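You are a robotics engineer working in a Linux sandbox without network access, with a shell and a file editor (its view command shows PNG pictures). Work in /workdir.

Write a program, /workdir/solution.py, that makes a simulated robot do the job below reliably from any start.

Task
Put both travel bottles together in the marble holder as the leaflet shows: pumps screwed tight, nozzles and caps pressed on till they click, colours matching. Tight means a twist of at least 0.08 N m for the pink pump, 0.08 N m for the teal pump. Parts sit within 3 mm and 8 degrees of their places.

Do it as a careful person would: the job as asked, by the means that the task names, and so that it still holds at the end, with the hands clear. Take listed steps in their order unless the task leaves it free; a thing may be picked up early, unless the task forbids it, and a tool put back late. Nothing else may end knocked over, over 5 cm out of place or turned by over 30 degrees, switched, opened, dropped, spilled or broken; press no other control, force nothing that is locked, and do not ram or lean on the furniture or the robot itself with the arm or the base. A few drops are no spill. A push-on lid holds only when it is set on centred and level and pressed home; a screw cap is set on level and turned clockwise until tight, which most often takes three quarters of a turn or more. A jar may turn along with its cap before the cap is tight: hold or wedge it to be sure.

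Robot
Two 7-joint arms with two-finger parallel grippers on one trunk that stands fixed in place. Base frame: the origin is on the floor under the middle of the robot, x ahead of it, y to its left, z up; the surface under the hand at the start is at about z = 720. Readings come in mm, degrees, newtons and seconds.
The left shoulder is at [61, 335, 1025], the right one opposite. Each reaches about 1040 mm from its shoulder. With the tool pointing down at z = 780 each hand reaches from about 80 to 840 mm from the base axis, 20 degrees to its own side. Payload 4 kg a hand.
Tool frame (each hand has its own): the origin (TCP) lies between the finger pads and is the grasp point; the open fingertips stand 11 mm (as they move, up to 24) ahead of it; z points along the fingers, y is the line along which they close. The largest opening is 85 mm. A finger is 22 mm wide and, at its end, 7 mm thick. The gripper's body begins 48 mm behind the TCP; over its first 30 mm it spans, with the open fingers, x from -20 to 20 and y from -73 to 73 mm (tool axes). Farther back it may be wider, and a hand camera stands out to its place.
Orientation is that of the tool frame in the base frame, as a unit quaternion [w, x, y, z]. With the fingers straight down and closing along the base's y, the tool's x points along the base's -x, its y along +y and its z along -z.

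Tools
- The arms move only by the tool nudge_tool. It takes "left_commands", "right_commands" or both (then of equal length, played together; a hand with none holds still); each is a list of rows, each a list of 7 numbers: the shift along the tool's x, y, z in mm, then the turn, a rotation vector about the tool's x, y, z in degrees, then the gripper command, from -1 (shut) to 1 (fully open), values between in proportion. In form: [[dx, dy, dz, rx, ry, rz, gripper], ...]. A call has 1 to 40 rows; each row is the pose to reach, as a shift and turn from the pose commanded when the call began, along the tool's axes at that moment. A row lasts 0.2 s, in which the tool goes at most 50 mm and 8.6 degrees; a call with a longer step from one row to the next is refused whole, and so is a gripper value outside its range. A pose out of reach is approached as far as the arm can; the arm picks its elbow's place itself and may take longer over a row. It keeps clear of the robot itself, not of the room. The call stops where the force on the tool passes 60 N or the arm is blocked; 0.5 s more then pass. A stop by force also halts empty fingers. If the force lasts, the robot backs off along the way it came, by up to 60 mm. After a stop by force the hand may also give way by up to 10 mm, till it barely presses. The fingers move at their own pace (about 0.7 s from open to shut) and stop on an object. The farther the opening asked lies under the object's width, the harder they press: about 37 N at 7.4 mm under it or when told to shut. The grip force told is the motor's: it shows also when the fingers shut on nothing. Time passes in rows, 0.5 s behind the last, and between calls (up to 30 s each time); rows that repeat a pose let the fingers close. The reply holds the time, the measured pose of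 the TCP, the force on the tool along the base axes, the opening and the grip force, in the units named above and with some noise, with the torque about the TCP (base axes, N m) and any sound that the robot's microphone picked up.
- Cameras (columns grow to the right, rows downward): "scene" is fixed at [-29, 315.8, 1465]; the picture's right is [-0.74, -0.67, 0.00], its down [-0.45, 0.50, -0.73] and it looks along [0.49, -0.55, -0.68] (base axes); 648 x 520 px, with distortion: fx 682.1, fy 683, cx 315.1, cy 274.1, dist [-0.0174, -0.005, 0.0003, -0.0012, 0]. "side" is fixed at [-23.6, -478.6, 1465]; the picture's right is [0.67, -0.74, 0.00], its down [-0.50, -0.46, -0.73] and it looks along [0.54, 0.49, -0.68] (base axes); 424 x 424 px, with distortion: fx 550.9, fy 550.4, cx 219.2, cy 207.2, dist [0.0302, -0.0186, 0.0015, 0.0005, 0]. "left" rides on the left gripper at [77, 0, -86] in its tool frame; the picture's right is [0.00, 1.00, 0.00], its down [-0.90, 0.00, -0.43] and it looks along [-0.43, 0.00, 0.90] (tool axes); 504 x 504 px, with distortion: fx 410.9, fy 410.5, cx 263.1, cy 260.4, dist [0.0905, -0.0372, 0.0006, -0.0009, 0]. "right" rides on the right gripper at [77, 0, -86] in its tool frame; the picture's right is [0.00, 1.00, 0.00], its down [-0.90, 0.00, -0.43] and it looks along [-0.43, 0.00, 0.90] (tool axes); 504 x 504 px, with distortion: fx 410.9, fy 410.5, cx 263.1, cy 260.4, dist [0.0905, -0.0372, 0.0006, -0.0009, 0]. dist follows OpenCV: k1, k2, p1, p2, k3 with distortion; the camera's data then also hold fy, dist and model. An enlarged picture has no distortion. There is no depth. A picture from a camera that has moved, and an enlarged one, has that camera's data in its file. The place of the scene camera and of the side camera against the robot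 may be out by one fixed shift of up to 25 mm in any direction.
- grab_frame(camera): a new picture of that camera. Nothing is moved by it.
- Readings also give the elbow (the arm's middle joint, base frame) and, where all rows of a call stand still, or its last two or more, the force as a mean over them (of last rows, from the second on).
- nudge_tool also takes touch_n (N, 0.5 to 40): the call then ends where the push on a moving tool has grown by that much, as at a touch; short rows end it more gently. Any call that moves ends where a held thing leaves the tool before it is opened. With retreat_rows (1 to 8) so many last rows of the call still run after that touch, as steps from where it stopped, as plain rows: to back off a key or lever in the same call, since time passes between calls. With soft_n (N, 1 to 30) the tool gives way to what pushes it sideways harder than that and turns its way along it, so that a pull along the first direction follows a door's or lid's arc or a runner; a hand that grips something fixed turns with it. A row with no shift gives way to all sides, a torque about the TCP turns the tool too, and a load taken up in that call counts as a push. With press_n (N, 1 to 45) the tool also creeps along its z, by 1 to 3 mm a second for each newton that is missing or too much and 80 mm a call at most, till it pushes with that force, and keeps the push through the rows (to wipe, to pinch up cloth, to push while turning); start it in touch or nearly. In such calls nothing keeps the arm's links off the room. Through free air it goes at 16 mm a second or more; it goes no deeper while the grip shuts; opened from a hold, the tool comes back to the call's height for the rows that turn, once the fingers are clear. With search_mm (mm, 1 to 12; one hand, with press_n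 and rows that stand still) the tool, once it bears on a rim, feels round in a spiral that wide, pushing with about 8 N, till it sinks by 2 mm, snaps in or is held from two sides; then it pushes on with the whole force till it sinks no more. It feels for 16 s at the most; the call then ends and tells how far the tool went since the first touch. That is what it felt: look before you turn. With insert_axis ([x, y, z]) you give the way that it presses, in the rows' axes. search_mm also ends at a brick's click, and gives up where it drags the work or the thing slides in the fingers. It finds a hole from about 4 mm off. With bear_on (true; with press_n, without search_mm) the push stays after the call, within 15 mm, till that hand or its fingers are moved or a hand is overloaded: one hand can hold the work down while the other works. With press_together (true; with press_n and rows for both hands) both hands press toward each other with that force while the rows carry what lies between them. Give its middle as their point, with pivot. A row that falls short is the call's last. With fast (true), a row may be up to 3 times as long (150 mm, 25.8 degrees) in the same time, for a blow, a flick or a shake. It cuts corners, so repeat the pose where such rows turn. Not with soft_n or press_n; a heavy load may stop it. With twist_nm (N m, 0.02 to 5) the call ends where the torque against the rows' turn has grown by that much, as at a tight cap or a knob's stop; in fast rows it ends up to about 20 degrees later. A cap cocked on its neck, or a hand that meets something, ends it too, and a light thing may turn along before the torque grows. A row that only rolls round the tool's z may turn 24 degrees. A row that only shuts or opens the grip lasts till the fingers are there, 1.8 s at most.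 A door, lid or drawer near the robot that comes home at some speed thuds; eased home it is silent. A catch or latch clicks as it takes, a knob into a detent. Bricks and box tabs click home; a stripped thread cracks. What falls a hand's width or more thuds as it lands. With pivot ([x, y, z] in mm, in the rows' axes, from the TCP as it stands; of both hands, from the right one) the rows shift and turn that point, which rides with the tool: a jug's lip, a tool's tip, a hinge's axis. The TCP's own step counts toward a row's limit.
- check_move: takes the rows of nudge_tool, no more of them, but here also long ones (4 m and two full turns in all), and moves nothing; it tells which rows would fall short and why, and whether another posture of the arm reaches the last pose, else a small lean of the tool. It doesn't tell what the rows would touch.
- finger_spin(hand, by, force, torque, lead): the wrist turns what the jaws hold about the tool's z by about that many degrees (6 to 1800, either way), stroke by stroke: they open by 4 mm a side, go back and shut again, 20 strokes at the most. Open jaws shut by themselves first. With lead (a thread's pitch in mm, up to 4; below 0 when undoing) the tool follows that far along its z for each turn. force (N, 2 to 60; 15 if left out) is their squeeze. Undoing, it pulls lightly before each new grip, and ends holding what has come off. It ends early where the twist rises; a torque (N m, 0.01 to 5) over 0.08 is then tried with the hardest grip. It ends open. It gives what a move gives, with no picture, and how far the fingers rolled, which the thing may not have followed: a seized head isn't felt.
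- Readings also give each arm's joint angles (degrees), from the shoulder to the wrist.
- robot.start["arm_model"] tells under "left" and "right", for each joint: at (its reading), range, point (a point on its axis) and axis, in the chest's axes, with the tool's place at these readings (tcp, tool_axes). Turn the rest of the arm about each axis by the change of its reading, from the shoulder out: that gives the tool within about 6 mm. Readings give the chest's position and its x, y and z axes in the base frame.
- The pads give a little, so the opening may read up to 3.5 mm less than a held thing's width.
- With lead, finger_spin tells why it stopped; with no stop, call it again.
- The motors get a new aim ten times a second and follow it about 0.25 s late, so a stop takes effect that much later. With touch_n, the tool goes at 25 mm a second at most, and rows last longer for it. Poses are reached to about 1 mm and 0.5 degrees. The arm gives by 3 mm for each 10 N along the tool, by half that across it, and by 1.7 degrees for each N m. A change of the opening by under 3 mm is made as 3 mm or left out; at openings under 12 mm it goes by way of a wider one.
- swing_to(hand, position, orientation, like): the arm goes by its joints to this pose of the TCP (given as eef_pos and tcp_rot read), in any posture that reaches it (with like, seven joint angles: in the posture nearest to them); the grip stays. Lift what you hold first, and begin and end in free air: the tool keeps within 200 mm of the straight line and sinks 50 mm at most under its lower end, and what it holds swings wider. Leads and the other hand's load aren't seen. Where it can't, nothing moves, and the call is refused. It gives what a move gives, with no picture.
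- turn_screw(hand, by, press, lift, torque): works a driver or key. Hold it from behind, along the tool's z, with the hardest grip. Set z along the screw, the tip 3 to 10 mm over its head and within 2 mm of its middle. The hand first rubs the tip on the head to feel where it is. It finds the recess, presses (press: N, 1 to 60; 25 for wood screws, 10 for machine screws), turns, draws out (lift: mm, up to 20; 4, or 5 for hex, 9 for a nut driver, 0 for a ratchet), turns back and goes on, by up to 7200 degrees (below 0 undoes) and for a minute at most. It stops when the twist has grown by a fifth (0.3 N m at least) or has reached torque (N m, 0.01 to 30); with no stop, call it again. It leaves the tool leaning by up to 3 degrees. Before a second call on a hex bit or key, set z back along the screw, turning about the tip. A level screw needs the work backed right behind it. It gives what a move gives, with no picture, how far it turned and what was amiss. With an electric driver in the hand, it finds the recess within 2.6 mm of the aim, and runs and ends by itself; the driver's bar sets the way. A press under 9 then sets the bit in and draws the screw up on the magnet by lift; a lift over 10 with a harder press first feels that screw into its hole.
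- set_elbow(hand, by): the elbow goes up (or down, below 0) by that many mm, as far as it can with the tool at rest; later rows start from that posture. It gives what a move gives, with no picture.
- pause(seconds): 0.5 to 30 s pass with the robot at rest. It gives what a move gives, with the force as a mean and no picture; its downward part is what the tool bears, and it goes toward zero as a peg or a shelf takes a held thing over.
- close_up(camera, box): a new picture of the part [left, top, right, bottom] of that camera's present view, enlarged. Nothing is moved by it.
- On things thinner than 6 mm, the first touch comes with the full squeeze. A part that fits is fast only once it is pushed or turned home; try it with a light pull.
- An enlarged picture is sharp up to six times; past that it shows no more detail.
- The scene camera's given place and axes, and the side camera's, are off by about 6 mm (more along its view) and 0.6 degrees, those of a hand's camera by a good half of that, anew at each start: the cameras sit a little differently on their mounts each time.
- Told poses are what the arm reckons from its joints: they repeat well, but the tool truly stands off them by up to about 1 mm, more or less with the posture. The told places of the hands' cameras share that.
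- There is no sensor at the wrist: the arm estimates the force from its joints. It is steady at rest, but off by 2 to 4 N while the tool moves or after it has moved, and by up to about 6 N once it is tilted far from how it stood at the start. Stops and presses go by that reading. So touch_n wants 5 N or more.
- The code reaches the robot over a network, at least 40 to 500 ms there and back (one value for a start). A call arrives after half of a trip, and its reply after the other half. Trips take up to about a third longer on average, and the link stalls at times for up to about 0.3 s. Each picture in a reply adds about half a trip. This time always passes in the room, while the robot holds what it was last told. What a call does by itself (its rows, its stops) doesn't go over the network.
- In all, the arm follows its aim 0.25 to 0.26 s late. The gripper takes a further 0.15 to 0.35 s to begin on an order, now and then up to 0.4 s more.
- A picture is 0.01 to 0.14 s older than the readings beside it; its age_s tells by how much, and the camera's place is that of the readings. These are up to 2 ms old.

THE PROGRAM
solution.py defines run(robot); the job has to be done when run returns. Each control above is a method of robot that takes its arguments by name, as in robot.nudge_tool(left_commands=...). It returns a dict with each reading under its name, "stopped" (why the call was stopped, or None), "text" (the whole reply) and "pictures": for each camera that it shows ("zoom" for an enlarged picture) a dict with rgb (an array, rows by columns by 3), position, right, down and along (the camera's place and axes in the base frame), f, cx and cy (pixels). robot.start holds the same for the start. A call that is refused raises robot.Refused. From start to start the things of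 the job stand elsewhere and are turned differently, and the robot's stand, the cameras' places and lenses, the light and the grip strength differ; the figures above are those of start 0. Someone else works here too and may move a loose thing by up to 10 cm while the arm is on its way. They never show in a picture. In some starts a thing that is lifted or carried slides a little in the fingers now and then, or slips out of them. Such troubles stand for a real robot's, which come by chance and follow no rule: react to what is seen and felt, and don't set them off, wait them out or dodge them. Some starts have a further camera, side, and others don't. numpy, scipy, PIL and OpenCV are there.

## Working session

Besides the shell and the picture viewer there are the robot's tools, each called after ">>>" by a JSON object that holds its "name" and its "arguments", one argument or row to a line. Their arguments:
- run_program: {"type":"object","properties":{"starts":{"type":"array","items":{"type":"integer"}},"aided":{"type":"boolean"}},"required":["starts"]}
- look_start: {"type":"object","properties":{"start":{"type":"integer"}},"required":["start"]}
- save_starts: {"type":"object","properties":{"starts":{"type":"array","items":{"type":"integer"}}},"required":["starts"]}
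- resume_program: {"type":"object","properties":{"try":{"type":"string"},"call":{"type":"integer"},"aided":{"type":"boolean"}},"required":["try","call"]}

Start 0 reads:
t: 0.0
left_eef_pos: [449.0, 97.3, 1050.9]
left_tcp_rot: [0.0, 0.001, 1.0, 0.0]
left_force: [0.0, 0.0, 0.0]
left_moment: [0.0, 0.0, 0.0]
left_grip_width: 85.3
left_gripper_force: 0.1
left_joint angles: [14.3, 22.1, -24.5, 80.2, 9.1, 79.7, 141.1]
left_elbow: [212.9, 296.9, 1416.1]
right_eef_pos: [439.1, -321.3, 1055.5]
right_tcp_rot: [0.001, 0.001, 1.0, 0.0]
right_force: [0.0, 0.0, 0.0]
right_moment: [0.0, 0.0, 0.0]
right_grip_width: 85.3
right_gripper_force: 0.0
right_joint angles: [-51.6, 37.0, -91.7, 92.1, 37.0, 89.3, 138.9]
right_elbow: [205.1, -531.9, 1364.9]
chest position: [0.1, 0.0, 1025.0]
chest axes: [[1.0, -0.0004, 0.0], [0.0004, 1.0, 0.0], [0.0, 0.0, 1.0]]
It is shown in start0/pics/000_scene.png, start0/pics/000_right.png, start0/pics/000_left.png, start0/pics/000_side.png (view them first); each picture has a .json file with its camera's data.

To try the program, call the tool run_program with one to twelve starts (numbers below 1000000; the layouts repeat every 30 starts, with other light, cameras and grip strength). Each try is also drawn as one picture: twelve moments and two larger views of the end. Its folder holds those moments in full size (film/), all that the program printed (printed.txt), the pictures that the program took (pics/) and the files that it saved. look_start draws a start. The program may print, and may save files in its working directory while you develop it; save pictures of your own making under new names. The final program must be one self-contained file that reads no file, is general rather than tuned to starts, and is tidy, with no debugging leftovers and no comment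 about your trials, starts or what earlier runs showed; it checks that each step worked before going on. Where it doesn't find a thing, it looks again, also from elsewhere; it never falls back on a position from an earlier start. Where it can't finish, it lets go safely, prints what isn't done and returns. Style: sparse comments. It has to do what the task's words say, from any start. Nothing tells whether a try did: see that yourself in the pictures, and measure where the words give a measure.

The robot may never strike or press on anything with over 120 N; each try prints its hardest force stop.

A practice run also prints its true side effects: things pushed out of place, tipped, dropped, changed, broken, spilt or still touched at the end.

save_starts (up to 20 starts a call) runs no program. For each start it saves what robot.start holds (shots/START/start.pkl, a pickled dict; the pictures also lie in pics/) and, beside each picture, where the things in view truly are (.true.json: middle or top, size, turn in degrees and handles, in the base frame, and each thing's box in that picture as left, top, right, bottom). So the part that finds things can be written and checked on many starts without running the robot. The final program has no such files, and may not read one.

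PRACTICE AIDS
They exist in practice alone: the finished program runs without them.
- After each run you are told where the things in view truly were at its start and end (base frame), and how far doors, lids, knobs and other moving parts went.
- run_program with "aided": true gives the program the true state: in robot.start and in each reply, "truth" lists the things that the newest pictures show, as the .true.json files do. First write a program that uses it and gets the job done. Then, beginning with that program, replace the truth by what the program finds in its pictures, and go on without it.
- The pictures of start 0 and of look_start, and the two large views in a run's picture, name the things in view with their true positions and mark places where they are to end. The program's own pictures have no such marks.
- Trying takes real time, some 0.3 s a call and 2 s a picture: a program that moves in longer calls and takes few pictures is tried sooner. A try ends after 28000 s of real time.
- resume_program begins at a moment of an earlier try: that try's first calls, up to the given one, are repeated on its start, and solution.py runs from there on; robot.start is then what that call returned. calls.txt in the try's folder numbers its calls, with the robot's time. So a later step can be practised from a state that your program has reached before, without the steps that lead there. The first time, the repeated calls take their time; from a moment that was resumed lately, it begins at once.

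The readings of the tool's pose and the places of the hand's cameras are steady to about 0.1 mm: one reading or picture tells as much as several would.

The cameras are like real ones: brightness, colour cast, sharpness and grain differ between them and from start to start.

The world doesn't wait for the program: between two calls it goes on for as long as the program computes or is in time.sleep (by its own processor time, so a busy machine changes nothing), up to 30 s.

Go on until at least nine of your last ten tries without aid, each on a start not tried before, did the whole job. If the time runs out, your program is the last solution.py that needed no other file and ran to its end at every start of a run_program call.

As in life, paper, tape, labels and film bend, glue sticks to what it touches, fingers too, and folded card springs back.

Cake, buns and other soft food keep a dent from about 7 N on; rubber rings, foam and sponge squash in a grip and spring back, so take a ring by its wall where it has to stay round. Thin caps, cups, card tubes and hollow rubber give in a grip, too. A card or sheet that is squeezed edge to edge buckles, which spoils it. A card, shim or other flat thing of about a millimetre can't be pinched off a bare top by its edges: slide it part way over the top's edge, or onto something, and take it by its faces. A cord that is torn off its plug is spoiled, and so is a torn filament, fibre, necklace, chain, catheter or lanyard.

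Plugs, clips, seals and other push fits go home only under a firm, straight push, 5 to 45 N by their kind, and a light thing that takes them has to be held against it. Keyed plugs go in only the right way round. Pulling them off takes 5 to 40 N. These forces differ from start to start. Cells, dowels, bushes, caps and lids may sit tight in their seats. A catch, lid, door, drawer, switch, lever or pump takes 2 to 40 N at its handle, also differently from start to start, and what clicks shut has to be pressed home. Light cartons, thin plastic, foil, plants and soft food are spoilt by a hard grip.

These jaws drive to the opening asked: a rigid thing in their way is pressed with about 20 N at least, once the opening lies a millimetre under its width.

```bash
cd /workdir; ls -laR . | head -60; cat start0/pics/*.json; nproc; free -g; python3 --version
```

```text
.:
total 16
drwxr-xr-x  4 agent agent 4096 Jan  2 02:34 .
drwxr-xr-x 22 root  root  4096 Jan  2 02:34 ..
drwxr-xr-x  2 agent agent 4096 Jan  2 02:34 pics
drwxr-xr-x  3 agent agent 4096 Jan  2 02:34 start0

./pics:
total 8
drwxr-xr-x 2 agent agent 4096 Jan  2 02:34 .
drwxr-xr-x 4 agent agent 4096 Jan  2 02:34 ..

./start0:
total 12
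drwxr-xr-x 3 agent agent 4096 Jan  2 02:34 .
drwxr-xr-x 4 agent agent 4096 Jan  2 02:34 ..
drwxr-xr-x 2 agent agent 4096 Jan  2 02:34 pics

./start0/pics:
total 1304
drwxr-xr-x 2 agent agent   4096 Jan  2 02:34 .
drwxr-xr-x 3 agent agent   4096 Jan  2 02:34 ..
-rw-r--r-- 1 agent agent    272 Jan  1  1970 000_left.json
-rw-r--r-- 1 agent agent 261635 Jan  1  1970 000_left.png
-rw-r--r-- 1 agent agent    275 Jan  1  1970 000_right.json
-rw-r--r-- 1 agent agent 306187 Jan  1  1970 000_right.png
-rw-r--r-- 1 agent agent    274 Jan  1  1970 000_scene.json
-rw-r--r-- 1 agent agent 471661 Jan  1  1970 000_scene.png
-rw-r--r-- 1 agent agent    274 Jan  1  1970 000_side.json
-rw-r--r-- 1 agent agent 263460 Jan  1  1970 000_side.png
{"position": [373.0, 97.6, 1136.2], "right": [0.0032, 1.0, -0.0017], "down": [0.9027, -0.0022, 0.4302], "along": [0.4302, -0.0029, -0.9027], "f": 410.9, "cx": 263.1, "cy": 260.4, "fy": 410.5, "dist": [0.0905, -0.0372, 0.0006, -0.0009, 0], "model": "radial", "age_s": 0.03}{"position": [361.2, -321.3, 1140.8], "right": [0.0038, 1.0, -0.0007], "down": [0.9016, -0.0031, 0.4326], "along": [0.4325, -0.0023, -0.9016], "f": 410.9, "cx": 263.1, "cy": 260.4, "fy": 410.5, "dist": [0.0905, -0.0372, 0.0006, -0.0009, 0], "model": "radial", "age_s": 0.024}{"position": [-29.0, 315.8, 1465.0], "right": [-0.7435, -0.6688, 0.0], "down": [-0.4535, 0.5041, -0.735], "along": [0.4916, -0.5465, -0.6781], "f": 682.1, "cx": 315.1, "cy": 274.1, "fy": 683.0, "dist": [-0.0174, -0.005, 0.0003, -0.0012, 0], "model": "radial", "age_s": 0.09}{"position": [-23.6, -478.6, 1465.0], "right": [0.6733, -0.7394, 0.0], "down": [-0.5024, -0.4575, -0.7337], "along": [0.5424, 0.494, -0.6795], "f": 550.9, "cx": 219.2, "cy": 207.2, "fy": 550.4, "dist": [0.0302, -0.0186, 0.0015, 0.0005, 0], "model":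 "radial", "age_s": 0.062}2
               total        used        free      shared  buff/cache   available
Mem:               3           0           3           0           0           3
Swap:              0           0           0
Python 3.13.15
```

View /workdir/start0/pics/000_scene.png

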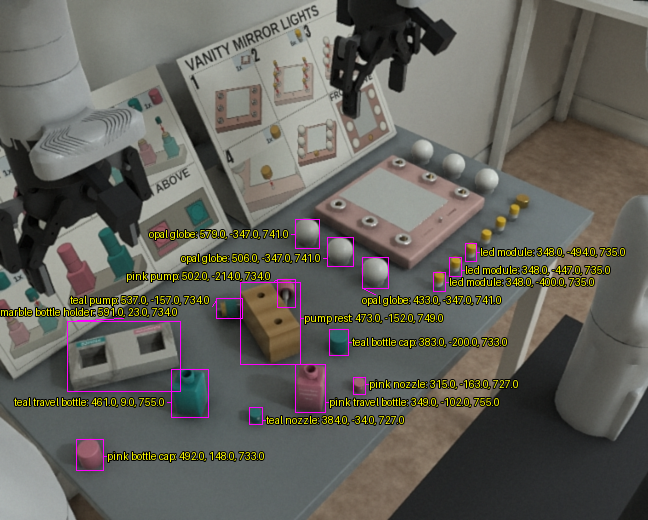

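View /workdir/start0/pics/000_right.png

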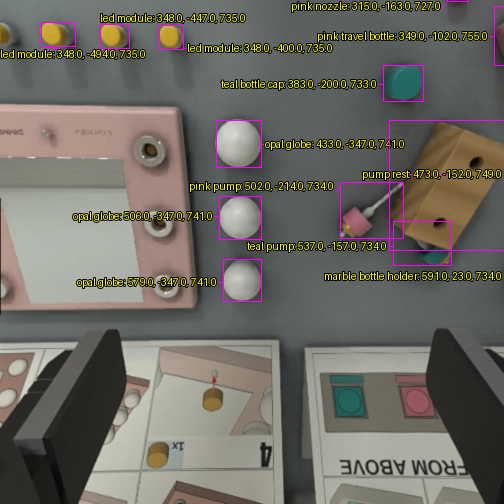

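View /workdir/start0/pics/000_left.png

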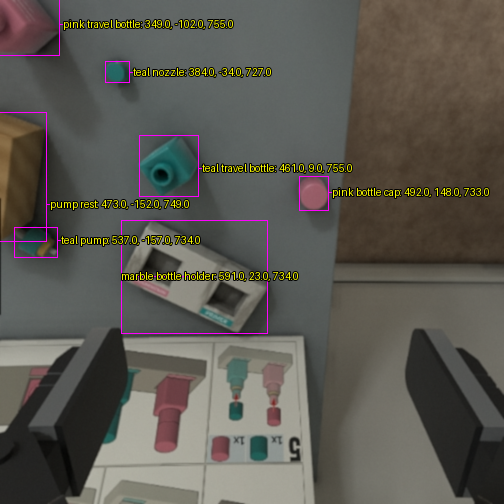

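View /workdir/start0/pics/000_side.png

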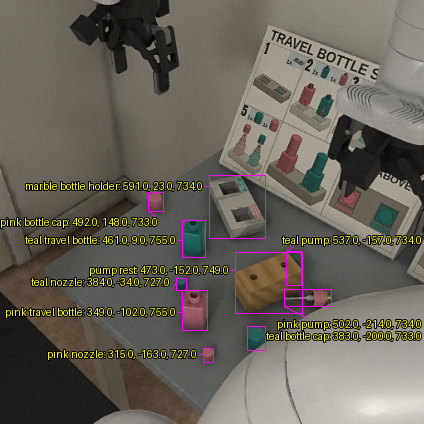

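>>> {"name": "save_starts", "arguments": {
  "starts": [0,1,2,3,4,5,6,7,8,9,10,11,12,13,14,15,16,17,18,19]
}}

```text
shots/0: start.pkl, pics/000_scene.true.json, pics/000_right.true.json, pics/000_left.true.json, pics/000_side.true.json
shots/1: start.pkl, pics/000_scene.true.json, pics/000_right.true.json, pics/000_left.true.json, pics/000_side.true.json
shots/2: start.pkl, pics/000_scene.true.json, pics/000_right.true.json, pics/000_left.true.json, pics/000_side.true.json
shots/3: start.pkl, pics/000_scene.true.json, pics/000_right.true.json, pics/000_left.true.json, pics/000_side.true.json
shots/4: start.pkl, pics/000_scene.true.json, pics/000_right.true.json, pics/000_left.true.json, pics/000_side.true.json
shots/5: start.pkl, pics/000_scene.true.json, pics/000_right.true.json, pics/000_left.true.json, pics/000_side.true.json
shots/6: start.pkl, pics/000_scene.true.json, pics/000_right.true.json, pics/000_left.true.json, pics/000_side.true.json
shots/7: start.pkl, pics/000_scene.true.json, pics/000_right.true.json, pics/000_left.true.json, pics/000_side.true.json
shots/8: start.pkl, pics/000_scene.true.json, pics/000_right.true.json, pics/000_left.true.json, pics/000_side.true.json
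shots/9: start.pkl, pics/000_scene.true.json, pics/000_right.true.json, pics/000_left.true.json, pics/000_side.true.json
shots/10: start.pkl, pics/000_scene.true.json, pics/000_right.true.json, pics/000_left.true.json, pics/000_side.true.json
shots/11: start.pkl, pics/000_scene.true.json, pics/000_right.true.json, pics/000_left.true.json, pics/000_side.true.json
shots/12: start.pkl, pics/000_scene.true.json, pics/000_right.true.json, pics/000_left.true.json, pics/000_side.true.json
shots/13: start.pkl, pics/000_scene.true.json, pics/000_right.true.json, pics/000_left.true.json, pics/000_side.true.json
shots/14: start.pkl, pics/000_scene.true.json, pics/000_right.true.json, pics/000_left.true.json, pics/000_side.true.json
shots/15: start.pkl, pics/000_scene.true.json, pics/000_right.true.json, pics/000_left.true.json, pics/000_side.true.json
shots/16: start.pkl, pics/000_scene.true.json, pics/000_right.true.json, pics/000_left.true.json, pics/000_side.true.json
shots/17: start.pkl, pics/000_scene.true.json, pics/000_right.true.json, pics/000_left.true.json, pics/000_side.true.json
shots/18: start.pkl, pics/000_scene.true.json, pics/000_right.true.json, pics/000_left.true.json, pics/000_side.true.json
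shots/19: start.pkl, pics/000_scene.true.json, pics/000_right.true.json, pics/000_left.true.json, pics/000_side.true.json
```

```bash
cd /workdir; ls shots/0 shots/0/pics; cat shots/0/pics/000_scene.true.json; echo; python3 -c "
import pickle
d=pickle.load(open('shots/0/start.pkl','rb'))
for k,v in d.items():
    if k=='pictures':
        for c,p in v.items(): print(c,{kk:(vv.shape if kk=='rgb' else vv) for kk,vv in p.items()})
    else: print(k,repr(v))
"; pip list 2>/dev/null
```

```text
shots/0:
pics
start.pkl

shots/0/pics:
000_left.json
000_left.png
000_left.true.json
000_right.json
000_right.png
000_right.true.json
000_scene.json
000_scene.png
000_scene.true.json
000_side.json
000_side.png
000_side.true.json
{"time_s": 0.0, "things": [{"name": "marble bottle holder", "centre": [591.0, 23.0, 734.0], "size": [144.0, 68.0, 28.0], "yaw": 60.0, "tilt": 0, "foot_top_z": [720.0, 747.0], "box": [67, 321, 180, 391]}, {"name": "pink travel bottle", "centre": [349.0, -102.0, 755.0], "size": [34.0, 34.0, 70.0], "yaw": -146.0, "tilt": 0, "foot_top_z": [720.0, 790.0], "box": [295, 364, 325, 412]}, {"name": "teal travel bottle", "centre": [461.0, 9.0, 755.0], "size": [34.0, 34.0, 70.0], "yaw": 121.0, "tilt": 0, "foot_top_z": [720.0, 790.0], "box": [171, 369, 208, 417]}, {"name": "pink pump", "centre": [502.0, -214.0, 734.0], "size": [27.0, 27.0, 79.0], "yaw": -45.0, "tilt": 90, "foot_top_z": [720.0, 747.0], "box": [277, 279, 295, 307]}, {"name": "pink nozzle", "centre": [315.0, -163.0, 727.0], "size": [16.0, 16.0, 15.0], "yaw": -123.0, "tilt": 0, "foot_top_z": [720.0, 735.0], "box": [353, 377, 365, 394]}, {"name": "pink bottle cap", "centre": [492.0, 148.0, 733.0], "size": [27.0, 27.0, 27.0], "yaw": -13.0, "tilt": 0, "foot_top_z": [720.0, 747.0], "box": [76, 439, 103, 470]}, {"name":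 "teal pump", "centre": [537.0, -157.0, 734.0], "size": [27.0, 27.0, 79.0], "yaw": -19.0, "tilt": 90, "foot_top_z": [720.0, 747.0], "box": [216, 298, 242, 318]}, {"name": "teal nozzle", "centre": [384.0, -34.0, 727.0], "size": [16.0, 16.0, 15.0], "yaw": -107.0, "tilt": 0, "foot_top_z": [720.0, 735.0], "box": [249, 407, 262, 424]}, {"name": "teal bottle cap", "centre": [383.0, -200.0, 733.0], "size": [27.0, 27.0, 27.0], "yaw": -80.0, "tilt": 0, "foot_top_z": [720.0, 747.0], "box": [329, 329, 348, 355]}, {"name": "opal globe", "centre": [433.0, -347.0, 741.0], "size": [42.0, 42.0, 43.0], "yaw": 180.0, "tilt": 0, "foot_top_z": [720.0, 763.0], "box": [362, 257, 388, 288]}, {"name": "opal globe", "centre": [506.0, -347.0, 741.0], "size": [42.0, 42.0, 43.0], "yaw": 180.0, "tilt": 0, "foot_top_z": [720.0, 763.0], "box": [327, 237, 353, 266]}, {"name": "led module", "centre": [348.0, -400.0, 735.0], "size": [16.0, 16.0, 30.0], "yaw": 180.0, "tilt": 0, "foot_top_z": [720.0, 750.0], "box": [433, 272, 445, 291]}, {"name": "opal globe", "centre": [579.0, -347.0, 741.0], "size": [42.0, 42.0, 43.0], "yaw": 180.0, "tilt": 0, "foot_top_z": [720.0, 763.0], "box": [295, 219, 319, 248]}, {"name": "pump rest", "centre": [473.0, -152.0, 749.0], "size": [48.0, 100.0, 58.0], "yaw": -110.0, "tilt": 0, "foot_top_z": [720.0, 778.0], "box": [240, 282, 300, 364]}, {"name": "led module", "centre": [348.0, -447.0, 735.0], "size": [16.0, 16.0, 30.0], "yaw": 180.0, "tilt": 0, "foot_top_z": [720.0, 750.0], "box": [449, 257, 461, 276]}, {"name": "led module", "centre": [348.0, -494.0, 735.0], "size": [16.0, 16.0, 30.0], "yaw": 180.0, "tilt": 0, "foot_top_z": [720.0, 750.0], "box": [465, 243, 476, 261]}]}
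stopped None
text 't: 0.0\nleft_eef_pos: [449.0, 97.3, 1050.9]\nleft_tcp_rot: [0.0, 0.001, 1.0, 0.0]\nleft_force: [0.0, 0.0, 0.0]\nleft_moment: [0.0, 0.0, 0.0]\nleft_grip_width: 85.3\nleft_gripper_force: 0.1\nleft_joint angles: [14.3, 22.1, -24.5, 80.2, 9.1, 79.7, 141.1]\nleft_elbow: [212.9, 296.9, 1416.1]\nright_eef_pos: [439.1, -321.3, 1055.5]\nright_tcp_rot: [0.001, 0.001, 1.0, 0.0]\nright_force: [0.0, 0.0, 0.0]\nright_moment: [0.0, 0.0, 0.0]\nright_grip_width: 85.3\nright_gripper_force: 0.0\nright_joint angles: [-51.6, 37.0, -91.7, 92.1, 37.0, 89.3, 138.9]\nright_elbow: [205.1, -531.9, 1364.9]\nchest position: [0.1, 0.0, 1025.0]\nchest axes: [[1.0, -0.0004, 0.0], [0.0004, 1.0, 0.0], [0.0, 0.0, 1.0]]'
t 0.0
left_eef_pos [449.0, 97.3, 1050.9]
left_tcp_rot [0.0, 0.001, 1.0, 0.0]
left_force [0.0, 0.0, 0.0]
left_moment [0.0, 0.0, 0.0]
left_grip_width 85.3
left_gripper_force 0.1
left_joint angles [14.3, 22.1, -24.5, 80.2, 9.1, 79.7, 141.1]
left_elbow [212.9, 296.9, 1416.1]
right_eef_pos [439.1, -321.3, 1055.5]
right_tcp_rot [0.001, 0.001, 1.0, 0.0]
right_force [0.0, 0.0, 0.0]
right_moment [0.0, 0.0, 0.0]
right_grip_width 85.3
right_gripper_force 0.0
right_joint angles [-51.6, 37.0, -91.7, 92.1, 37.0, 89.3, 138.9]
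right_elbow [205.1, -531.9, 1364.9]
chest position [0.1, 0.0, 1025.0]
chest axes [[1.0, -0.0004, 0.0], [0.0004, 1.0, 0.0], [0.0, 0.0, 1.0]]
scene {'position': array([ -29. ,  315.8, 1465. ]), 'right': array([-0.7435, -0.6688,  0.    ]), 'down': array([-0.4535,  0.5041, -0.735 ]), 'along': array([ 0.4916, -0.5465, -0.6781]), 'f': 682.1, 'cx': 315.1, 'cy': 274.1, 'fy': 683.0, 'dist': array([-0.0174, -0.005 ,  0.0003, -0.0012,  0.    ]), 'model': 'radial', 'age_s': 0.09, 'rgb': (520, 648, 3)}
right {'position': array([ 361.2, -321.3, 1140.8]), 'right': array([ 3.8e-03,  1.0e+00, -7.0e-04]), 'down': array([ 0.9016, -0.0031,  0.4326]), 'along': array([ 0.4325, -0.0023, -0.9016]), 'f': 410.9, 'cx': 263.1, 'cy': 260.4, 'fy': 410.5, 'dist': array([ 0.0905, -0.0372,  0.0006, -0.0009,  0.    ]), 'model': 'radial', 'age_s': 0.024, 'rgb': (504, 504, 3)}
left {'position': array([ 373. ,   97.6, 1136.2]), 'right': array([ 0.0032,  1.    , -0.0017]), 'down': array([ 0.9027, -0.0022,  0.4302]), 'along': array([ 0.4302, -0.0029, -0.9027]), 'f': 410.9, 'cx': 263.1, 'cy': 260.4, 'fy': 410.5, 'dist': array([ 0.0905, -0.0372,  0.0006, -0.0009,  0.    ]), 'model': 'radial', 'age_s': 0.03, 'rgb': (504, 504, 3)}
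side {'position': array([ -23.6, -478.6, 1465. ]), 'right': array([ 0.6733, -0.7394,  0.    ]), 'down': array([-0.5024, -0.4575, -0.7337]), 'along': array([ 0.5424,  0.494 , -0.6795]), 'f': 550.9, 'cx': 219.2, 'cy': 207.2, 'fy': 550.4, 'dist': array([ 0.0302, -0.0186,  0.0015,  0.0005,  0.    ]), 'model': 'radial', 'age_s': 0.062, 'rgb': (424, 424, 3)}
arm_model {'left': {'at': [14.34, 22.13, -24.54, 80.15, 9.12, 79.69, 141.13], 'range': [[-175.0, 175.0], [-126.0, 126.0], [-175.0, 175.0], [2.0, 145.0], [-175.0, 175.0], [-117.0, 117.0], [-175.0, 175.0]], 'point': [[60.0, 330.0, -128.4], [61.3, 335.2, 0.0], [139.7, 321.8, 194.9], [212.6, 297.1, 390.8], [368.4, 163.3, 354.4], [449.3, 97.7, 335.5], [449.2, 97.5, 168.0]], 'axis': [[0.0, 0.0, -1.0], [0.2477, 0.9688, 0.0], [0.3649, -0.0933, 0.9264], [0.5981, 0.786, -0.1564], [0.7654, -0.6181, -0.1791], [0.6282, 0.7781, -0.0005], [-0.0004, -0.0003, -1.0]], 'slides': [False, False, False, False, False, False, False], 'tcp': [449.1, 97.4, 26.0], 'tool_axes': [[-1.0, 0.0008, 0.0004], [0.0008, 1.0, -0.0003], [-0.0004, -0.0003, -1.0]]}, 'right': {'at': [-51.56, 37.0, -91.73, 92.05, 37.04, 89.29, 138.88], 'range': [[-175.0, 175.0], [-126.0, 126.0], [-175.0, 175.0], [2.0, 145.0], [-175.0, 175.0], [-117.0, 117.0], [-175.0, 175.0]], 'point': [[60.0, -330.0, -128.4], [55.8, -333.3, 0.0], [129.5, -436.5, 168.0], [204.9, -531.8, 339.9], [358.7, -391.0, 341.5], [438.5, -321.3, 340.4], [438.7, -321.1, 173.0]], 'axis': [[0.0, 0.0, 1.0], [0.7833, 0.6217, 0.0], [-0.3741, 0.4714, -0.7986], [-0.52, 0.6064, 0.6015], [-0.754, -0.6568, 0.0104], [-0.6568, 0.754, -0.001], [-0.0021, -0.0006, 1.0]], 'slides': [False, False, False, False, False, False, False], 'tcp': [439.0, -321.0, 30.9], 'tool_axes': [[-1.0, 0.0011, -0.0021], [0.0011, 1.0, 0.0006], [0.0021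, 0.0006, -1.0]]}}
```

>>> {"name": "save_starts", "arguments": {
  "starts": [20,21,22,23,24,25,26,27,28,29]
}}

```text
shots/20: start.pkl, pics/000_scene.true.json, pics/000_right.true.json, pics/000_left.true.json, pics/000_side.true.json
shots/21: start.pkl, pics/000_scene.true.json, pics/000_right.true.json, pics/000_left.true.json, pics/000_side.true.json
shots/22: start.pkl, pics/000_scene.true.json, pics/000_right.true.json, pics/000_left.true.json, pics/000_side.true.json
shots/23: start.pkl, pics/000_scene.true.json, pics/000_right.true.json, pics/000_left.true.json, pics/000_side.true.json
shots/24: start.pkl, pics/000_scene.true.json, pics/000_right.true.json, pics/000_left.true.json, pics/000_side.true.json
shots/25: start.pkl, pics/000_scene.true.json, pics/000_right.true.json, pics/000_left.true.json, pics/000_side.true.json
shots/26: start.pkl, pics/000_scene.true.json, pics/000_right.true.json, pics/000_left.true.json, pics/000_side.true.json
shots/27: start.pkl, pics/000_scene.true.json, pics/000_right.true.json, pics/000_left.true.json, pics/000_side.true.json
shots/28: start.pkl, pics/000_scene.true.json, pics/000_right.true.json, pics/000_left.true.json, pics/000_side.true.json
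shots/29: start.pkl, pics/000_scene.true.json, pics/000_right.true.json, pics/000_left.true.json, pics/000_side.true.json
```

```bash
cd /workdir; mkdir -p dev; cat > dev/summ.py <<'E'
import json,glob,pickle,numpy as np,cv2
from PIL import Image
for s in range(30):
    T={}
    for f in glob.glob(f'shots/{s}/pics/*.true.json'):
        for t in json.load(open(f))['things']:
            T[t['name']]=t
    d=pickle.load(open(f'shots/{s}/start.pkl','rb'))
    print('==',s,list(d['pictures']),d['left_eef_pos'],d['right_eef_pos'],d['chest position'])
    o=[]
    for n,t in T.items():
        if any(k in n for k in('pink','teal','holder','pump')):
            o.append(f"{n.replace('travel ','').replace('bottle cap','cap').replace('marble bottle ','')}:{[int(x) for x in t['centre']]} y{int(t['yaw'])} t{t['tilt']}"+(f" {t['size']}" if s<4 else ''))
    print('  ','; '.join(sorted(o)))
    print('   other:',[n for n in T if not any(k in n for k in('pink','teal','holder','pump'))])
E
python3 dev/summ.py; python3 -c "
import cv2,scipy,numpy,PIL;print(cv2.__version__,scipy.__version__,numpy.__version__,PIL.__version__)"
```

```text
== 0 ['scene', 'right', 'left', 'side'] [449.0, 97.3, 1050.9] [439.1, -321.3, 1055.5] [0.1, 0.0, 1025.0]
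   holder:[591, 23, 734] y60 t0 [144.0, 68.0, 28.0]; pink bottle:[349, -102, 755] y-146 t0 [34.0, 34.0, 70.0]; pink cap:[492, 148, 733] y-13 t0 [27.0, 27.0, 27.0]; pink nozzle:[315, -163, 727] y-123 t0 [16.0, 16.0, 15.0]; pink pump:[502, -214, 734] y-45 t90 [27.0, 27.0, 79.0]; pump rest:[473, -152, 749] y-110 t0 [48.0, 100.0, 58.0]; teal bottle:[461, 9, 755] y121 t0 [34.0, 34.0, 70.0]; teal cap:[383, -200, 733] y-80 t0 [27.0, 27.0, 27.0]; teal nozzle:[384, -34, 727] y-107 t0 [16.0, 16.0, 15.0]; teal pump:[537, -157, 734] y-19 t90 [27.0, 27.0, 79.0]
   other: ['opal globe', 'led module']
== 1 ['scene', 'right', 'left', 'side'] [495.4, 384.1, 988.2] [449.9, -94.7, 1062.4] [0.0, -0.2, 1024.9]
   holder:[602, 163, 734] y-82 t0 [144.0, 68.0, 28.0]; pink bottle:[400, 103, 755] y-130 t0 [34.0, 34.0, 70.0]; pink cap:[704, 105, 733] y-134 t0 [27.0, 27.0, 27.0]; pink nozzle:[453, -147, 727] y-30 t0 [16.0, 16.0, 15.0]; pink pump:[471, 44, 734] y-177 t90 [27.0, 27.0, 79.0]; pump rest:[618, -40, 749] y-90 t0 [48.0, 100.0, 58.0]; teal bottle:[687, 278, 755] y37 t0 [34.0, 34.0, 70.0]; teal cap:[684, 168, 733] y29 t0 [27.0, 27.0, 27.0]; teal nozzle:[451, 217, 727] y154 t0 [16.0, 16.0, 15.0]; teal pump:[458, 98, 733] y67 t90 [27.0, 27.0, 79.0]
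   other: ['opal globe', 'led module']
== 2 ['scene', 'right', 'left', 'side'] [375.5, 23.1, 1013.3] [562.6, -353.9, 987.8] [0.1, -0.1, 1024.9]
   holder:[365, -254, 734] y35 t0 [144.0, 68.0, 28.0]; pink bottle:[327, 19, 755] y59 t0 [34.0, 34.0, 70.0]; pink cap:[408, 3, 733] y116 t0 [27.0, 27.0, 27.0]; pink nozzle:[626, -128, 727] y-60 t0 [16.0, 16.0, 15.0]; pink pump:[608, 81, 734] y128 t90 [27.0, 27.0, 79.0]; pump rest:[518, -240, 749] y-90 t0 [48.0, 100.0, 58.0]; teal bottle:[537, -133, 755] y110 t0 [34.0, 34.0, 70.0]; teal cap:[611, -60, 733] y107 t0 [27.0, 27.0, 27.0]; teal nozzle:[500, -187, 727] y-171 t0 [16.0, 16.0, 15.0]; teal pump:[483, 32, 734] y169 t90 [27.0, 27.0, 79.0]
   other: ['opal globe', 'vanity mirror', 'leaflet', 'led module']
== 3 ['scene', 'right', 'left', 'side'] [511.3, 184.2, 1024.8] [534.7, -269.5, 990.9] [-0.1, 0.0, 1024.8]
   holder:[493, 129, 734] y178 t0 [144.0, 68.0, 28.0]; pink bottle:[419, 25, 755] y-21 t0 [34.0, 34.0, 70.0]; pink cap:[400, 222, 733] y-135 t0 [27.0, 27.0, 27.0]; pink nozzle:[527, -193, 727] y-68 t0 [16.0, 16.0, 15.0]; pink pump:[371, 70, 734] y-63 t90 [27.0, 27.0, 79.0]; pump rest:[518, -90, 749] y-90 t0 [48.0, 100.0, 58.0]; teal bottle:[606, -78, 755] y-27 t0 [34.0, 34.0, 70.0]; teal cap:[342, 173, 733] y101 t0 [27.0, 27.0, 27.0]; teal nozzle:[580, -20, 727] y69 t0 [16.0, 16.0, 15.0]; teal pump:[329, -115, 734] y-119 t90 [27.0, 27.0, 79.0]
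   other: ['opal globe', 'vanity mirror', 'leaflet']
== 4 ['scene', 'right', 'left', 'side'] [528.9, 126.0, 982.0] [456.4, -295.4, 1065.9] [0.1, 0.1, 1024.8]
   holder:[268, 12, 734] y87 t0; pink bottle:[449, -42, 755] y-86 t0; pink cap:[420, 83, 733] y134 t0; pink nozzle:[294, -152, 727] y134 t0; pink pump:[401, -147, 734] y-86 t90; pump rest:[460, -121, 749] y-65 t0; teal bottle:[520, -264, 755] y20 t0; teal cap:[362, 98, 733] y-46 t0; teal nozzle:[461, -255, 727] y39 t0; teal pump:[342, -42, 734] y80 t90
   other: ['opal globe', 'leaflet', 'led module']
== 5 ['scene', 'right', 'left', 'side'] [505.7, 198.8, 968.0] [468.5, -276.0, 1011.5] [-0.1, -0.1, 1024.7]
   holder:[287, -56, 734] y164 t0; pink bottle:[407, -146, 755] y60 t0; pink cap:[455, -217, 733] y36 t0; pink nozzle:[611, -30, 727] y-124 t0; pink pump:[475, 112, 734] y161 t90; pump rest:[521, -113, 749] y-89 t0; teal bottle:[504, 8, 755] y-175 t0; teal cap:[418, -24, 733] y51 t0; teal nozzle:[404, 54, 727] y-120 t0; teal pump:[524, -156, 734] y12 t90
   other: ['opal globe', 'led module', 'vanity mirror']
== 6 ['scene', 'right', 'left', 'side'] [501.9, 208.8, 1052.6] [474.0, -266.2, 1004.3] [0.1, 0.2, 1024.8]
   holder:[580, 26, 734] y-61 t0; pink bottle:[434, -60, 755] y-151 t0; pink cap:[448, -209, 733] y117 t0; pink nozzle:[675, 20, 727] y-76 t0; pink pump:[494, 134, 734] y4 t90; pump rest:[618, -140, 749] y-90 t0; teal bottle:[524, -209, 755] y-25 t0; teal cap:[584, 174, 733] y-11 t0; teal nozzle:[714, -215, 727] y-31 t0; teal pump:[722, -134, 734] y-44 t90
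   other: ['opal globe', 'led module']
== 7 ['scene', 'right', 'left', 'side'] [467.0, 276.9, 1029.0] [453.2, -77.2, 1049.7] [-0.1, 0.1, 1024.6]
   holder:[523, 62, 734] y142 t0; pink bottle:[387, 10, 755] y175 t0; pink cap:[398, 235, 733] y-135 t0; pink nozzle:[411, 188, 727] y42 t0; pink pump:[401, 106, 734] y65 t90; pump rest:[518, -90, 749] y-90 t0; teal bottle:[328, -101, 755] y162 t0; teal cap:[588, 251, 733] y-42 t0; teal nozzle:[594, -166, 727] y-35 t0; teal pump:[481, 206, 734] y-6 t90
   other: ['opal globe', 'leaflet', 'led module']
== 8 ['scene', 'right', 'left', 'side'] [509.2, 191.0, 1042.2] [506.8, -196.2, 1000.5] [-0.0, 0.1, 1024.8]
   holder:[459, -5, 734] y95 t0; pink bottle:[586, -125, 755] y-98 t0; pink cap:[516, -117, 733] y154 t0; pink nozzle:[361, 35, 727] y55 t0; pink pump:[580, -64, 734] y-84 t90; pump rest:[518, -190, 749] y-90 t0; teal bottle:[486, 114, 755] y-130 t0; teal cap:[588, 91, 733] y63 t0; teal nozzle:[590, -15, 727] y-69 t0; teal pump:[484, -284, 734] y-168 t90
   other: ['opal globe', 'leaflet', 'led module']
== 9 ['scene', 'right', 'left', 'side'] [458.5, 290.8, 1023.9] [447.5, -106.3, 1046.2] [0.1, -0.0, 1024.8]
   holder:[306, 82, 734] y-122 t0; pink bottle:[462, 2, 755] y24 t0; pink cap:[264, 216, 733] y-138 t0; pink nozzle:[404, 226, 727] y-167 t0; pink pump:[521, 39, 734] y95 t90; pump rest:[468, -90, 749] y-90 t0; teal bottle:[606, 45, 755] y146 t0; teal cap:[503, 113, 733] y68 t0; teal nozzle:[624, -23, 727] y-88 t0; teal pump:[370, -159, 734] y-55 t90
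   other: ['opal globe', 'led module', 'leaflet']
== 10 ['scene', 'right', 'left', 'side'] [481.0, 253.2, 1022.8] [495.6, -223.6, 1025.5] [-0.1, -0.1, 1024.6]
   holder:[489, -60, 734] y-94 t0; pink bottle:[359, 23, 755] y-136 t0; pink cap:[319, 96, 733] y142 t0; pink nozzle:[301, 142, 727] y18 t0; pink pump:[374, -222, 734] y54 t90; pump rest:[518, -190, 749] y-90 t0; teal bottle:[323, -37, 755] y-5 t0; teal cap:[420, 78, 733] y120 t0; teal nozzle:[578, -91, 727] y-9 t0; teal pump:[576, -46, 734] y56 t90
   other: ['opal globe', 'led module', 'leaflet']
== 11 ['scene', 'right', 'left', 'side'] [497.0, 219.2, 987.6] [503.6, -202.9, 987.7] [0.2, 0.1, 1024.9]
   holder:[425, 30, 734] y87 t0; pink bottle:[636, -156, 755] y107 t0; pink cap:[370, 140, 733] y-162 t0; pink nozzle:[529, -40, 727] y82 t0; pink pump:[298, -155, 734] y-75 t90; pump rest:[518, -140, 749] y-90 t0; teal bottle:[308, 48, 755] y-120 t0; teal cap:[506, 130, 733] y-76 t0; teal nozzle:[428, -152, 727] y36 t0; teal pump:[563, 3, 734] y-122 t90
   other: ['opal globe', 'led module', 'vanity mirror']
== 12 ['scene', 'right', 'left', 'side'] [505.8, 198.3, 991.3] [487.1, -241.4, 1038.0] [0.1, -0.1, 1024.9]
   holder:[518, -32, 734] y-84 t0; pink bottle:[418, 21, 755] y139 t0; pink cap:[421, -227, 733] y113 t0; pink nozzle:[475, 119, 727] y174 t0; pink pump:[598, -82, 734] y-177 t90; pump rest:[518, -190, 749] y-90 t0; teal bottle:[403, -90, 755] y122 t0; teal cap:[426, 79, 733] y91 t0; teal nozzle:[531, 84, 727] y35 t0; teal pump:[625, 31, 734] y-100 t90
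   other: ['opal globe', 'led module', 'vanity mirror']
== 13 ['scene', 'right', 'left', 'side'] [456.0, 56.9, 987.8] [512.0, -464.3, 980.9] [0.0, -0.0, 1024.8]
   holder:[489, -65, 734] y109 t0; pink bottle:[374, -60, 755] y41 t0; pink cap:[307, -200, 733] y22 t0; pink nozzle:[492, -310, 727] y44 t0; pink pump:[581, -146, 734] y85 t90; pump rest:[518, -240, 749] y-90 t0; teal bottle:[587, -25, 755] y-49 t0; teal cap:[445, -176, 733] y-82 t0; teal nozzle:[282, -33, 727] y-160 t0; teal pump:[627, -227, 734] y-108 t90
   other: ['opal globe', 'vanity mirror', 'led module', 'leaflet']
== 14 ['scene', 'right', 'left', 'side'] [469.1, 272.1, 1014.3] [500.0, -213.2, 1051.7] [0.2, -0.2, 1024.8]
   holder:[434, 53, 734] y109 t0; pink bottle:[528, 114, 755] y22 t0; pink cap:[612, 2, 733] y-26 t0; pink nozzle:[575, 54, 727] y46 t0; pink pump:[632, -64, 734] y-78 t90; pump rest:[518, -140, 749] y-90 t0; teal bottle:[315, 3, 755] y-66 t0; teal cap:[444, -84, 733] y88 t0; teal nozzle:[350, -145, 727] y38 t0; teal pump:[601, 148, 734] y-148 t90
   other: ['opal globe', 'led module', 'vanity mirror']
== 15 ['scene', 'right', 'left', 'side'] [507.4, 194.4, 979.6] [485.3, -244.7, 1070.5] [-0.2, -0.1, 1024.7]
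   holder:[515, -34, 734] y-92 t0; pink bottle:[615, 49, 755] y88 t0; pink cap:[406, 96, 733] y-106 t0; pink nozzle:[627, -116, 727] y62 t0; pink pump:[441, -58, 734] y95 t90; pump rest:[529, -170, 749] y-92 t0; teal bottle:[292, 45, 755] y69 t0; teal cap:[617, 107, 733] y67 t0; teal nozzle:[385, -29, 727] y-106 t0; teal pump:[471, -140, 734] y59 t90
   other: ['opal globe', 'led module', 'leaflet']
== 16 ['scene', 'right', 'left', 'side'] [433.3, 154.5, 1066.0] [505.4, -201.2, 1018.1] [-0.1, 0.1, 1024.9]
   holder:[401, 135, 734] y-166 t0; pink bottle:[530, 259, 755] y-10 t0; pink cap:[335, 239, 733] y61 t0; pink nozzle:[397, -54, 727] y-134 t0; pink pump:[574, 166, 734] y172 t90; pump rest:[518, -40, 749] y-90 t0; teal bottle:[497, -102, 755] y164 t0; teal cap:[363, -135, 733] y-173 t0; teal nozzle:[595, 16, 727] y59 t0; teal pump:[516, 56, 734] y-101 t90
   other: ['opal globe', 'led module', 'vanity mirror']
== 17 ['scene', 'right', 'left', 'side'] [493.7, 228.6, 995.0] [479.2, -256.2, 1018.4] [0.1, -0.1, 1024.7]
   holder:[497, -2, 734] y-83 t0; pink bottle:[391, 61, 755] y-162 t0; pink cap:[580, 91, 733] y-81 t0; pink nozzle:[605, -6, 727] y-106 t0; pink pump:[415, 174, 734] y-35 t90; pump rest:[518, -140, 749] y-90 t0; teal bottle:[387, -73, 755] y-104 t0; teal cap:[309, -47, 733] y37 t0; teal nozzle:[599, -50, 727] y116 t0; teal pump:[650, 79, 734] y102 t90
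   other: ['opal globe', 'led module', 'vanity mirror']
== 18 ['scene', 'right', 'left', 'side'] [519.7, 158.6, 986.0] [497.5, -219.7, 983.4] [0.0, 0.0, 1025.0]
   holder:[488, -17, 734] y-96 t0; pink bottle:[251, 81, 755] y-176 t0; pink cap:[357, -49, 733] y-95 t0; pink nozzle:[415, 35, 727] y73 t0; pink pump:[272, -23, 734] y172 t90; pump rest:[468, -140, 749] y-90 t0; teal bottle:[527, 133, 755] y-119 t0; teal cap:[373, -228, 733] y-145 t0; teal nozzle:[238, -202, 727] y56 t0; teal pump:[225, -142, 734] y-172 t90
   other: ['opal globe', 'leaflet', 'led module', 'vanity mirror']
== 19 ['scene', 'right', 'left', 'side'] [507.6, 194.6, 1047.2] [461.8, -286.0, 1060.6] [0.1, -0.1, 1024.7]
   holder:[506, 23, 734] y-31 t0; pink bottle:[379, 128, 755] y113 t0; pink cap:[624, -57, 733] y177 t0; pink nozzle:[431, -69, 727] y86 t0; pink pump:[373, -144, 734] y101 t90; pump rest:[621, -194, 749] y-91 t0; teal bottle:[587, 131, 755] y21 t0; teal cap:[438, -129, 733] y98 t0; teal nozzle:[630, -112, 727] y89 t0; teal pump:[564, -157, 734] y-178 t90
   other: ['opal globe', 'led module']
== 20 ['scene', 'right', 'left', 'side'] [538.6, 73.5, 1049.7] [500.8, -377.9, 1038.2] [0.0, -0.1, 1024.8]
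   holder:[601, -91, 734] y174 t0; pink bottle:[416, 76, 755] y-113 t0; pink cap:[447, -33, 733] y83 t0; pink nozzle:[540, -13, 727] y74 t0; pink pump:[592, 90, 734] y92 t90; teal bottle:[385, -173, 755] y31 t0; teal cap:[356, -15, 733] y18 t0; teal nozzle:[587, 10, 727] y160 t0; teal pump:[622, -281, 734] y24 t90
   other: ['opal globe', 'led module', 'vanity mirror']
== 21 ['scene', 'right', 'left', 'side'] [419.2, 189.3, 1074.0] [494.3, -224.7, 1046.6] [0.2, -0.1, 1024.8]
   holder:[515, -19, 734] y-48 t0; pink bottle:[395, 4, 755] y46 t0; pink cap:[321, -15, 733] y149 t0; pink nozzle:[292, 80, 727] y-48 t0; pink pump:[234, 86, 734] y-107 t90; pump rest:[468, -140, 749] y-90 t0; teal bottle:[248, -105, 755] y-65 t0; teal cap:[334, -87, 733] y-20 t0; teal nozzle:[503, -190, 727] y-58 t0; teal pump:[429, 110, 734] y20 t90
   other: ['opal globe', 'led module', 'vanity mirror', 'leaflet']
== 22 ['scene', 'right', 'left', 'side'] [478.5, 257.6, 1003.4] [482.1, -251.1, 1030.8] [0.0, -0.1, 1024.9]
   holder:[457, 71, 734] y-94 t0; pink bottle:[676, 104, 755] y70 t0; pink cap:[558, -220, 733] y-176 t0; pink nozzle:[526, 76, 727] y148 t0; pink pump:[396, -205, 734] y-151 t90; pump rest:[568, -140, 749] y-90 t0; teal bottle:[698, 8, 755] y-175 t0; teal cap:[614, -73, 733] y-173 t0; teal nozzle:[597, -23, 727] y15 t0; teal pump:[518, -97, 734] y-177 t90
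   other: ['opal globe', 'led module']
== 23 ['scene', 'right', 'left', 'side'] [540.3, 285.2, 969.2] [500.3, -212.5, 992.5] [-0.0, -0.1, 1024.8]
   holder:[466, 5, 734] y-64 t0; pink bottle:[562, 185, 755] y60 t0; pink cap:[599, 23, 733] y-25 t0; pink nozzle:[339, -224, 727] y14 t0; pink pump:[644, 95, 733] y93 t90; pump rest:[518, -140, 749] y-90 t0; teal bottle:[365, -28, 755] y-113 t0; teal cap:[340, 180, 733] y-60 t0; teal nozzle:[606, -134, 727] y-43 t0; teal pump:[472, 136, 734] y88 t90
   other: ['opal globe', 'led module', 'vanity mirror']
== 24 ['scene', 'right', 'left', 'side'] [444.8, 117.0, 1073.0] [498.0, -218.7, 1008.2] [-0.1, 0.1, 1025.0]
   holder:[643, -207, 734] y97 t0; pink bottle:[694, 139, 755] y120 t0; pink cap:[838, 14, 733] y2 t0; pink nozzle:[542, 24, 727] y20 t0; pink pump:[498, -98, 734] y18 t90; pump rest:[748, -86, 749] y-45 t0; teal bottle:[496, 87, 755] y-85 t0; teal cap:[736, 98, 733] y-87 t0; teal nozzle:[641, 36, 727] y137 t0; teal pump:[613, -78, 734] y47 t90
   other: ['opal globe', 'led module']
== 25 ['scene', 'right', 'left', 'side'] [498.7, 215.5, 1059.5] [491.6, -231.3, 1059.9] [-0.1, 0.0, 1024.9]
   holder:[453, 45, 734] y-176 t0; pink bottle:[390, 140, 755] y54 t0; pink cap:[308, 243, 733] y-179 t0; pink nozzle:[524, -31, 727] y-146 t0; pink pump:[340, -151, 734] y145 t90; pump rest:[518, -90, 749] y-90 t0; teal bottle:[621, -64, 755] y60 t0; teal cap:[593, 140, 733] y-8 t0; teal nozzle:[375, -90, 727] y-3 t0; teal pump:[376, -35, 734] y7 t90
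   other: ['opal globe', 'led module', 'vanity mirror']
== 26 ['scene', 'right', 'left', 'side'] [489.1, 235.8, 1027.5] [508.7, -190.9, 1035.1] [0.2, -0.1, 1024.8]
   holder:[590, 115, 734] y-136 t0; pink bottle:[404, 155, 755] y49 t0; pink cap:[387, -45, 733] y168 t0; pink nozzle:[375, -155, 727] y149 t0; pink pump:[341, 157, 734] y-32 t90; pump rest:[568, -90, 749] y-90 t0; teal bottle:[470, 109, 755] y65 t0; teal cap:[702, 137, 733] y-89 t0; teal nozzle:[450, 222, 727] y-180 t0; teal pump:[676, -94, 734] y-91 t90
   other: ['opal globe', 'led module']
== 27 ['scene', 'right', 'left', 'side'] [509.1, 190.5, 975.3] [495.2, -224.0, 1034.9] [0.0, 0.1, 1024.7]
   holder:[496, -15, 734] y-17 t0; pink bottle:[381, -90, 755] y97 t0; pink cap:[323, 29, 733] y156 t0; pink nozzle:[262, -210, 727] y-25 t0; pink pump:[403, 132, 734] y-65 t90; pump rest:[468, -140, 749] y-90 t0; teal bottle:[512, 172, 755] y-13 t0; teal cap:[291, 114, 733] y157 t0; teal nozzle:[367, 186, 727] y-154 t0; teal pump:[393, -217, 734] y117 t90
   other: ['opal globe', 'leaflet', 'vanity mirror']
== 28 ['scene', 'right', 'left', 'side'] [517.8, 164.7, 971.8] [497.0, -220.3, 986.4] [0.1, -0.1, 1024.8]
   holder:[369, -78, 734] y-4 t0; pink bottle:[477, 112, 755] y-13 t0; pink cap:[238, -21, 733] y65 t0; pink nozzle:[467, -130, 727] y97 t0; pink pump:[436, 48, 734] y-8 t90; pump rest:[468, -190, 749] y-90 t0; teal bottle:[265, 98, 755] y136 t0; teal cap:[556, 66, 733] y-3 t0; teal nozzle:[471, -256, 727] y-28 t0; teal pump:[284, -138, 734] y-43 t90
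   other: ['opal globe', 'leaflet', 'led module', 'vanity mirror']
== 29 ['scene', 'right', 'left', 'side'] [443.6, 120.8, 1071.2] [537.1, -386.7, 1013.4] [-0.0, -0.1, 1024.8]
   holder:[326, 23, 734] y126 t0; pink bottle:[627, -238, 755] y-12 t0; pink cap:[465, -338, 733] y-173 t0; pink nozzle:[425, -248, 727] y-155 t0; pink pump:[381, -115, 734] y-107 t90; pump rest:[518, -240, 749] y-90 t0; teal bottle:[508, 37, 755] y37 t0; teal cap:[335, -232, 733] y100 t0; teal nozzle:[601, -39, 727] y52 t0; teal pump:[631, -158, 734] y103 t90
   other: ['opal globe', 'vanity mirror', 'led module']
4.12.0 1.16.1 2.3.5 12.3.0
```

```bash
cd /workdir; python3 -c "
from PIL import Image
for k in range(2):
    W=Image.new('RGB',(648*3,520*2))
    for i in range(6):
        s=1+k*6+i
        W.paste(Image.open(f'shots/{s}/pics/000_scene.png'),(648*(i%3),520*(i//3)))
    W.save(f'dev/m{k}.png')
"
```

```text
(no output)
```

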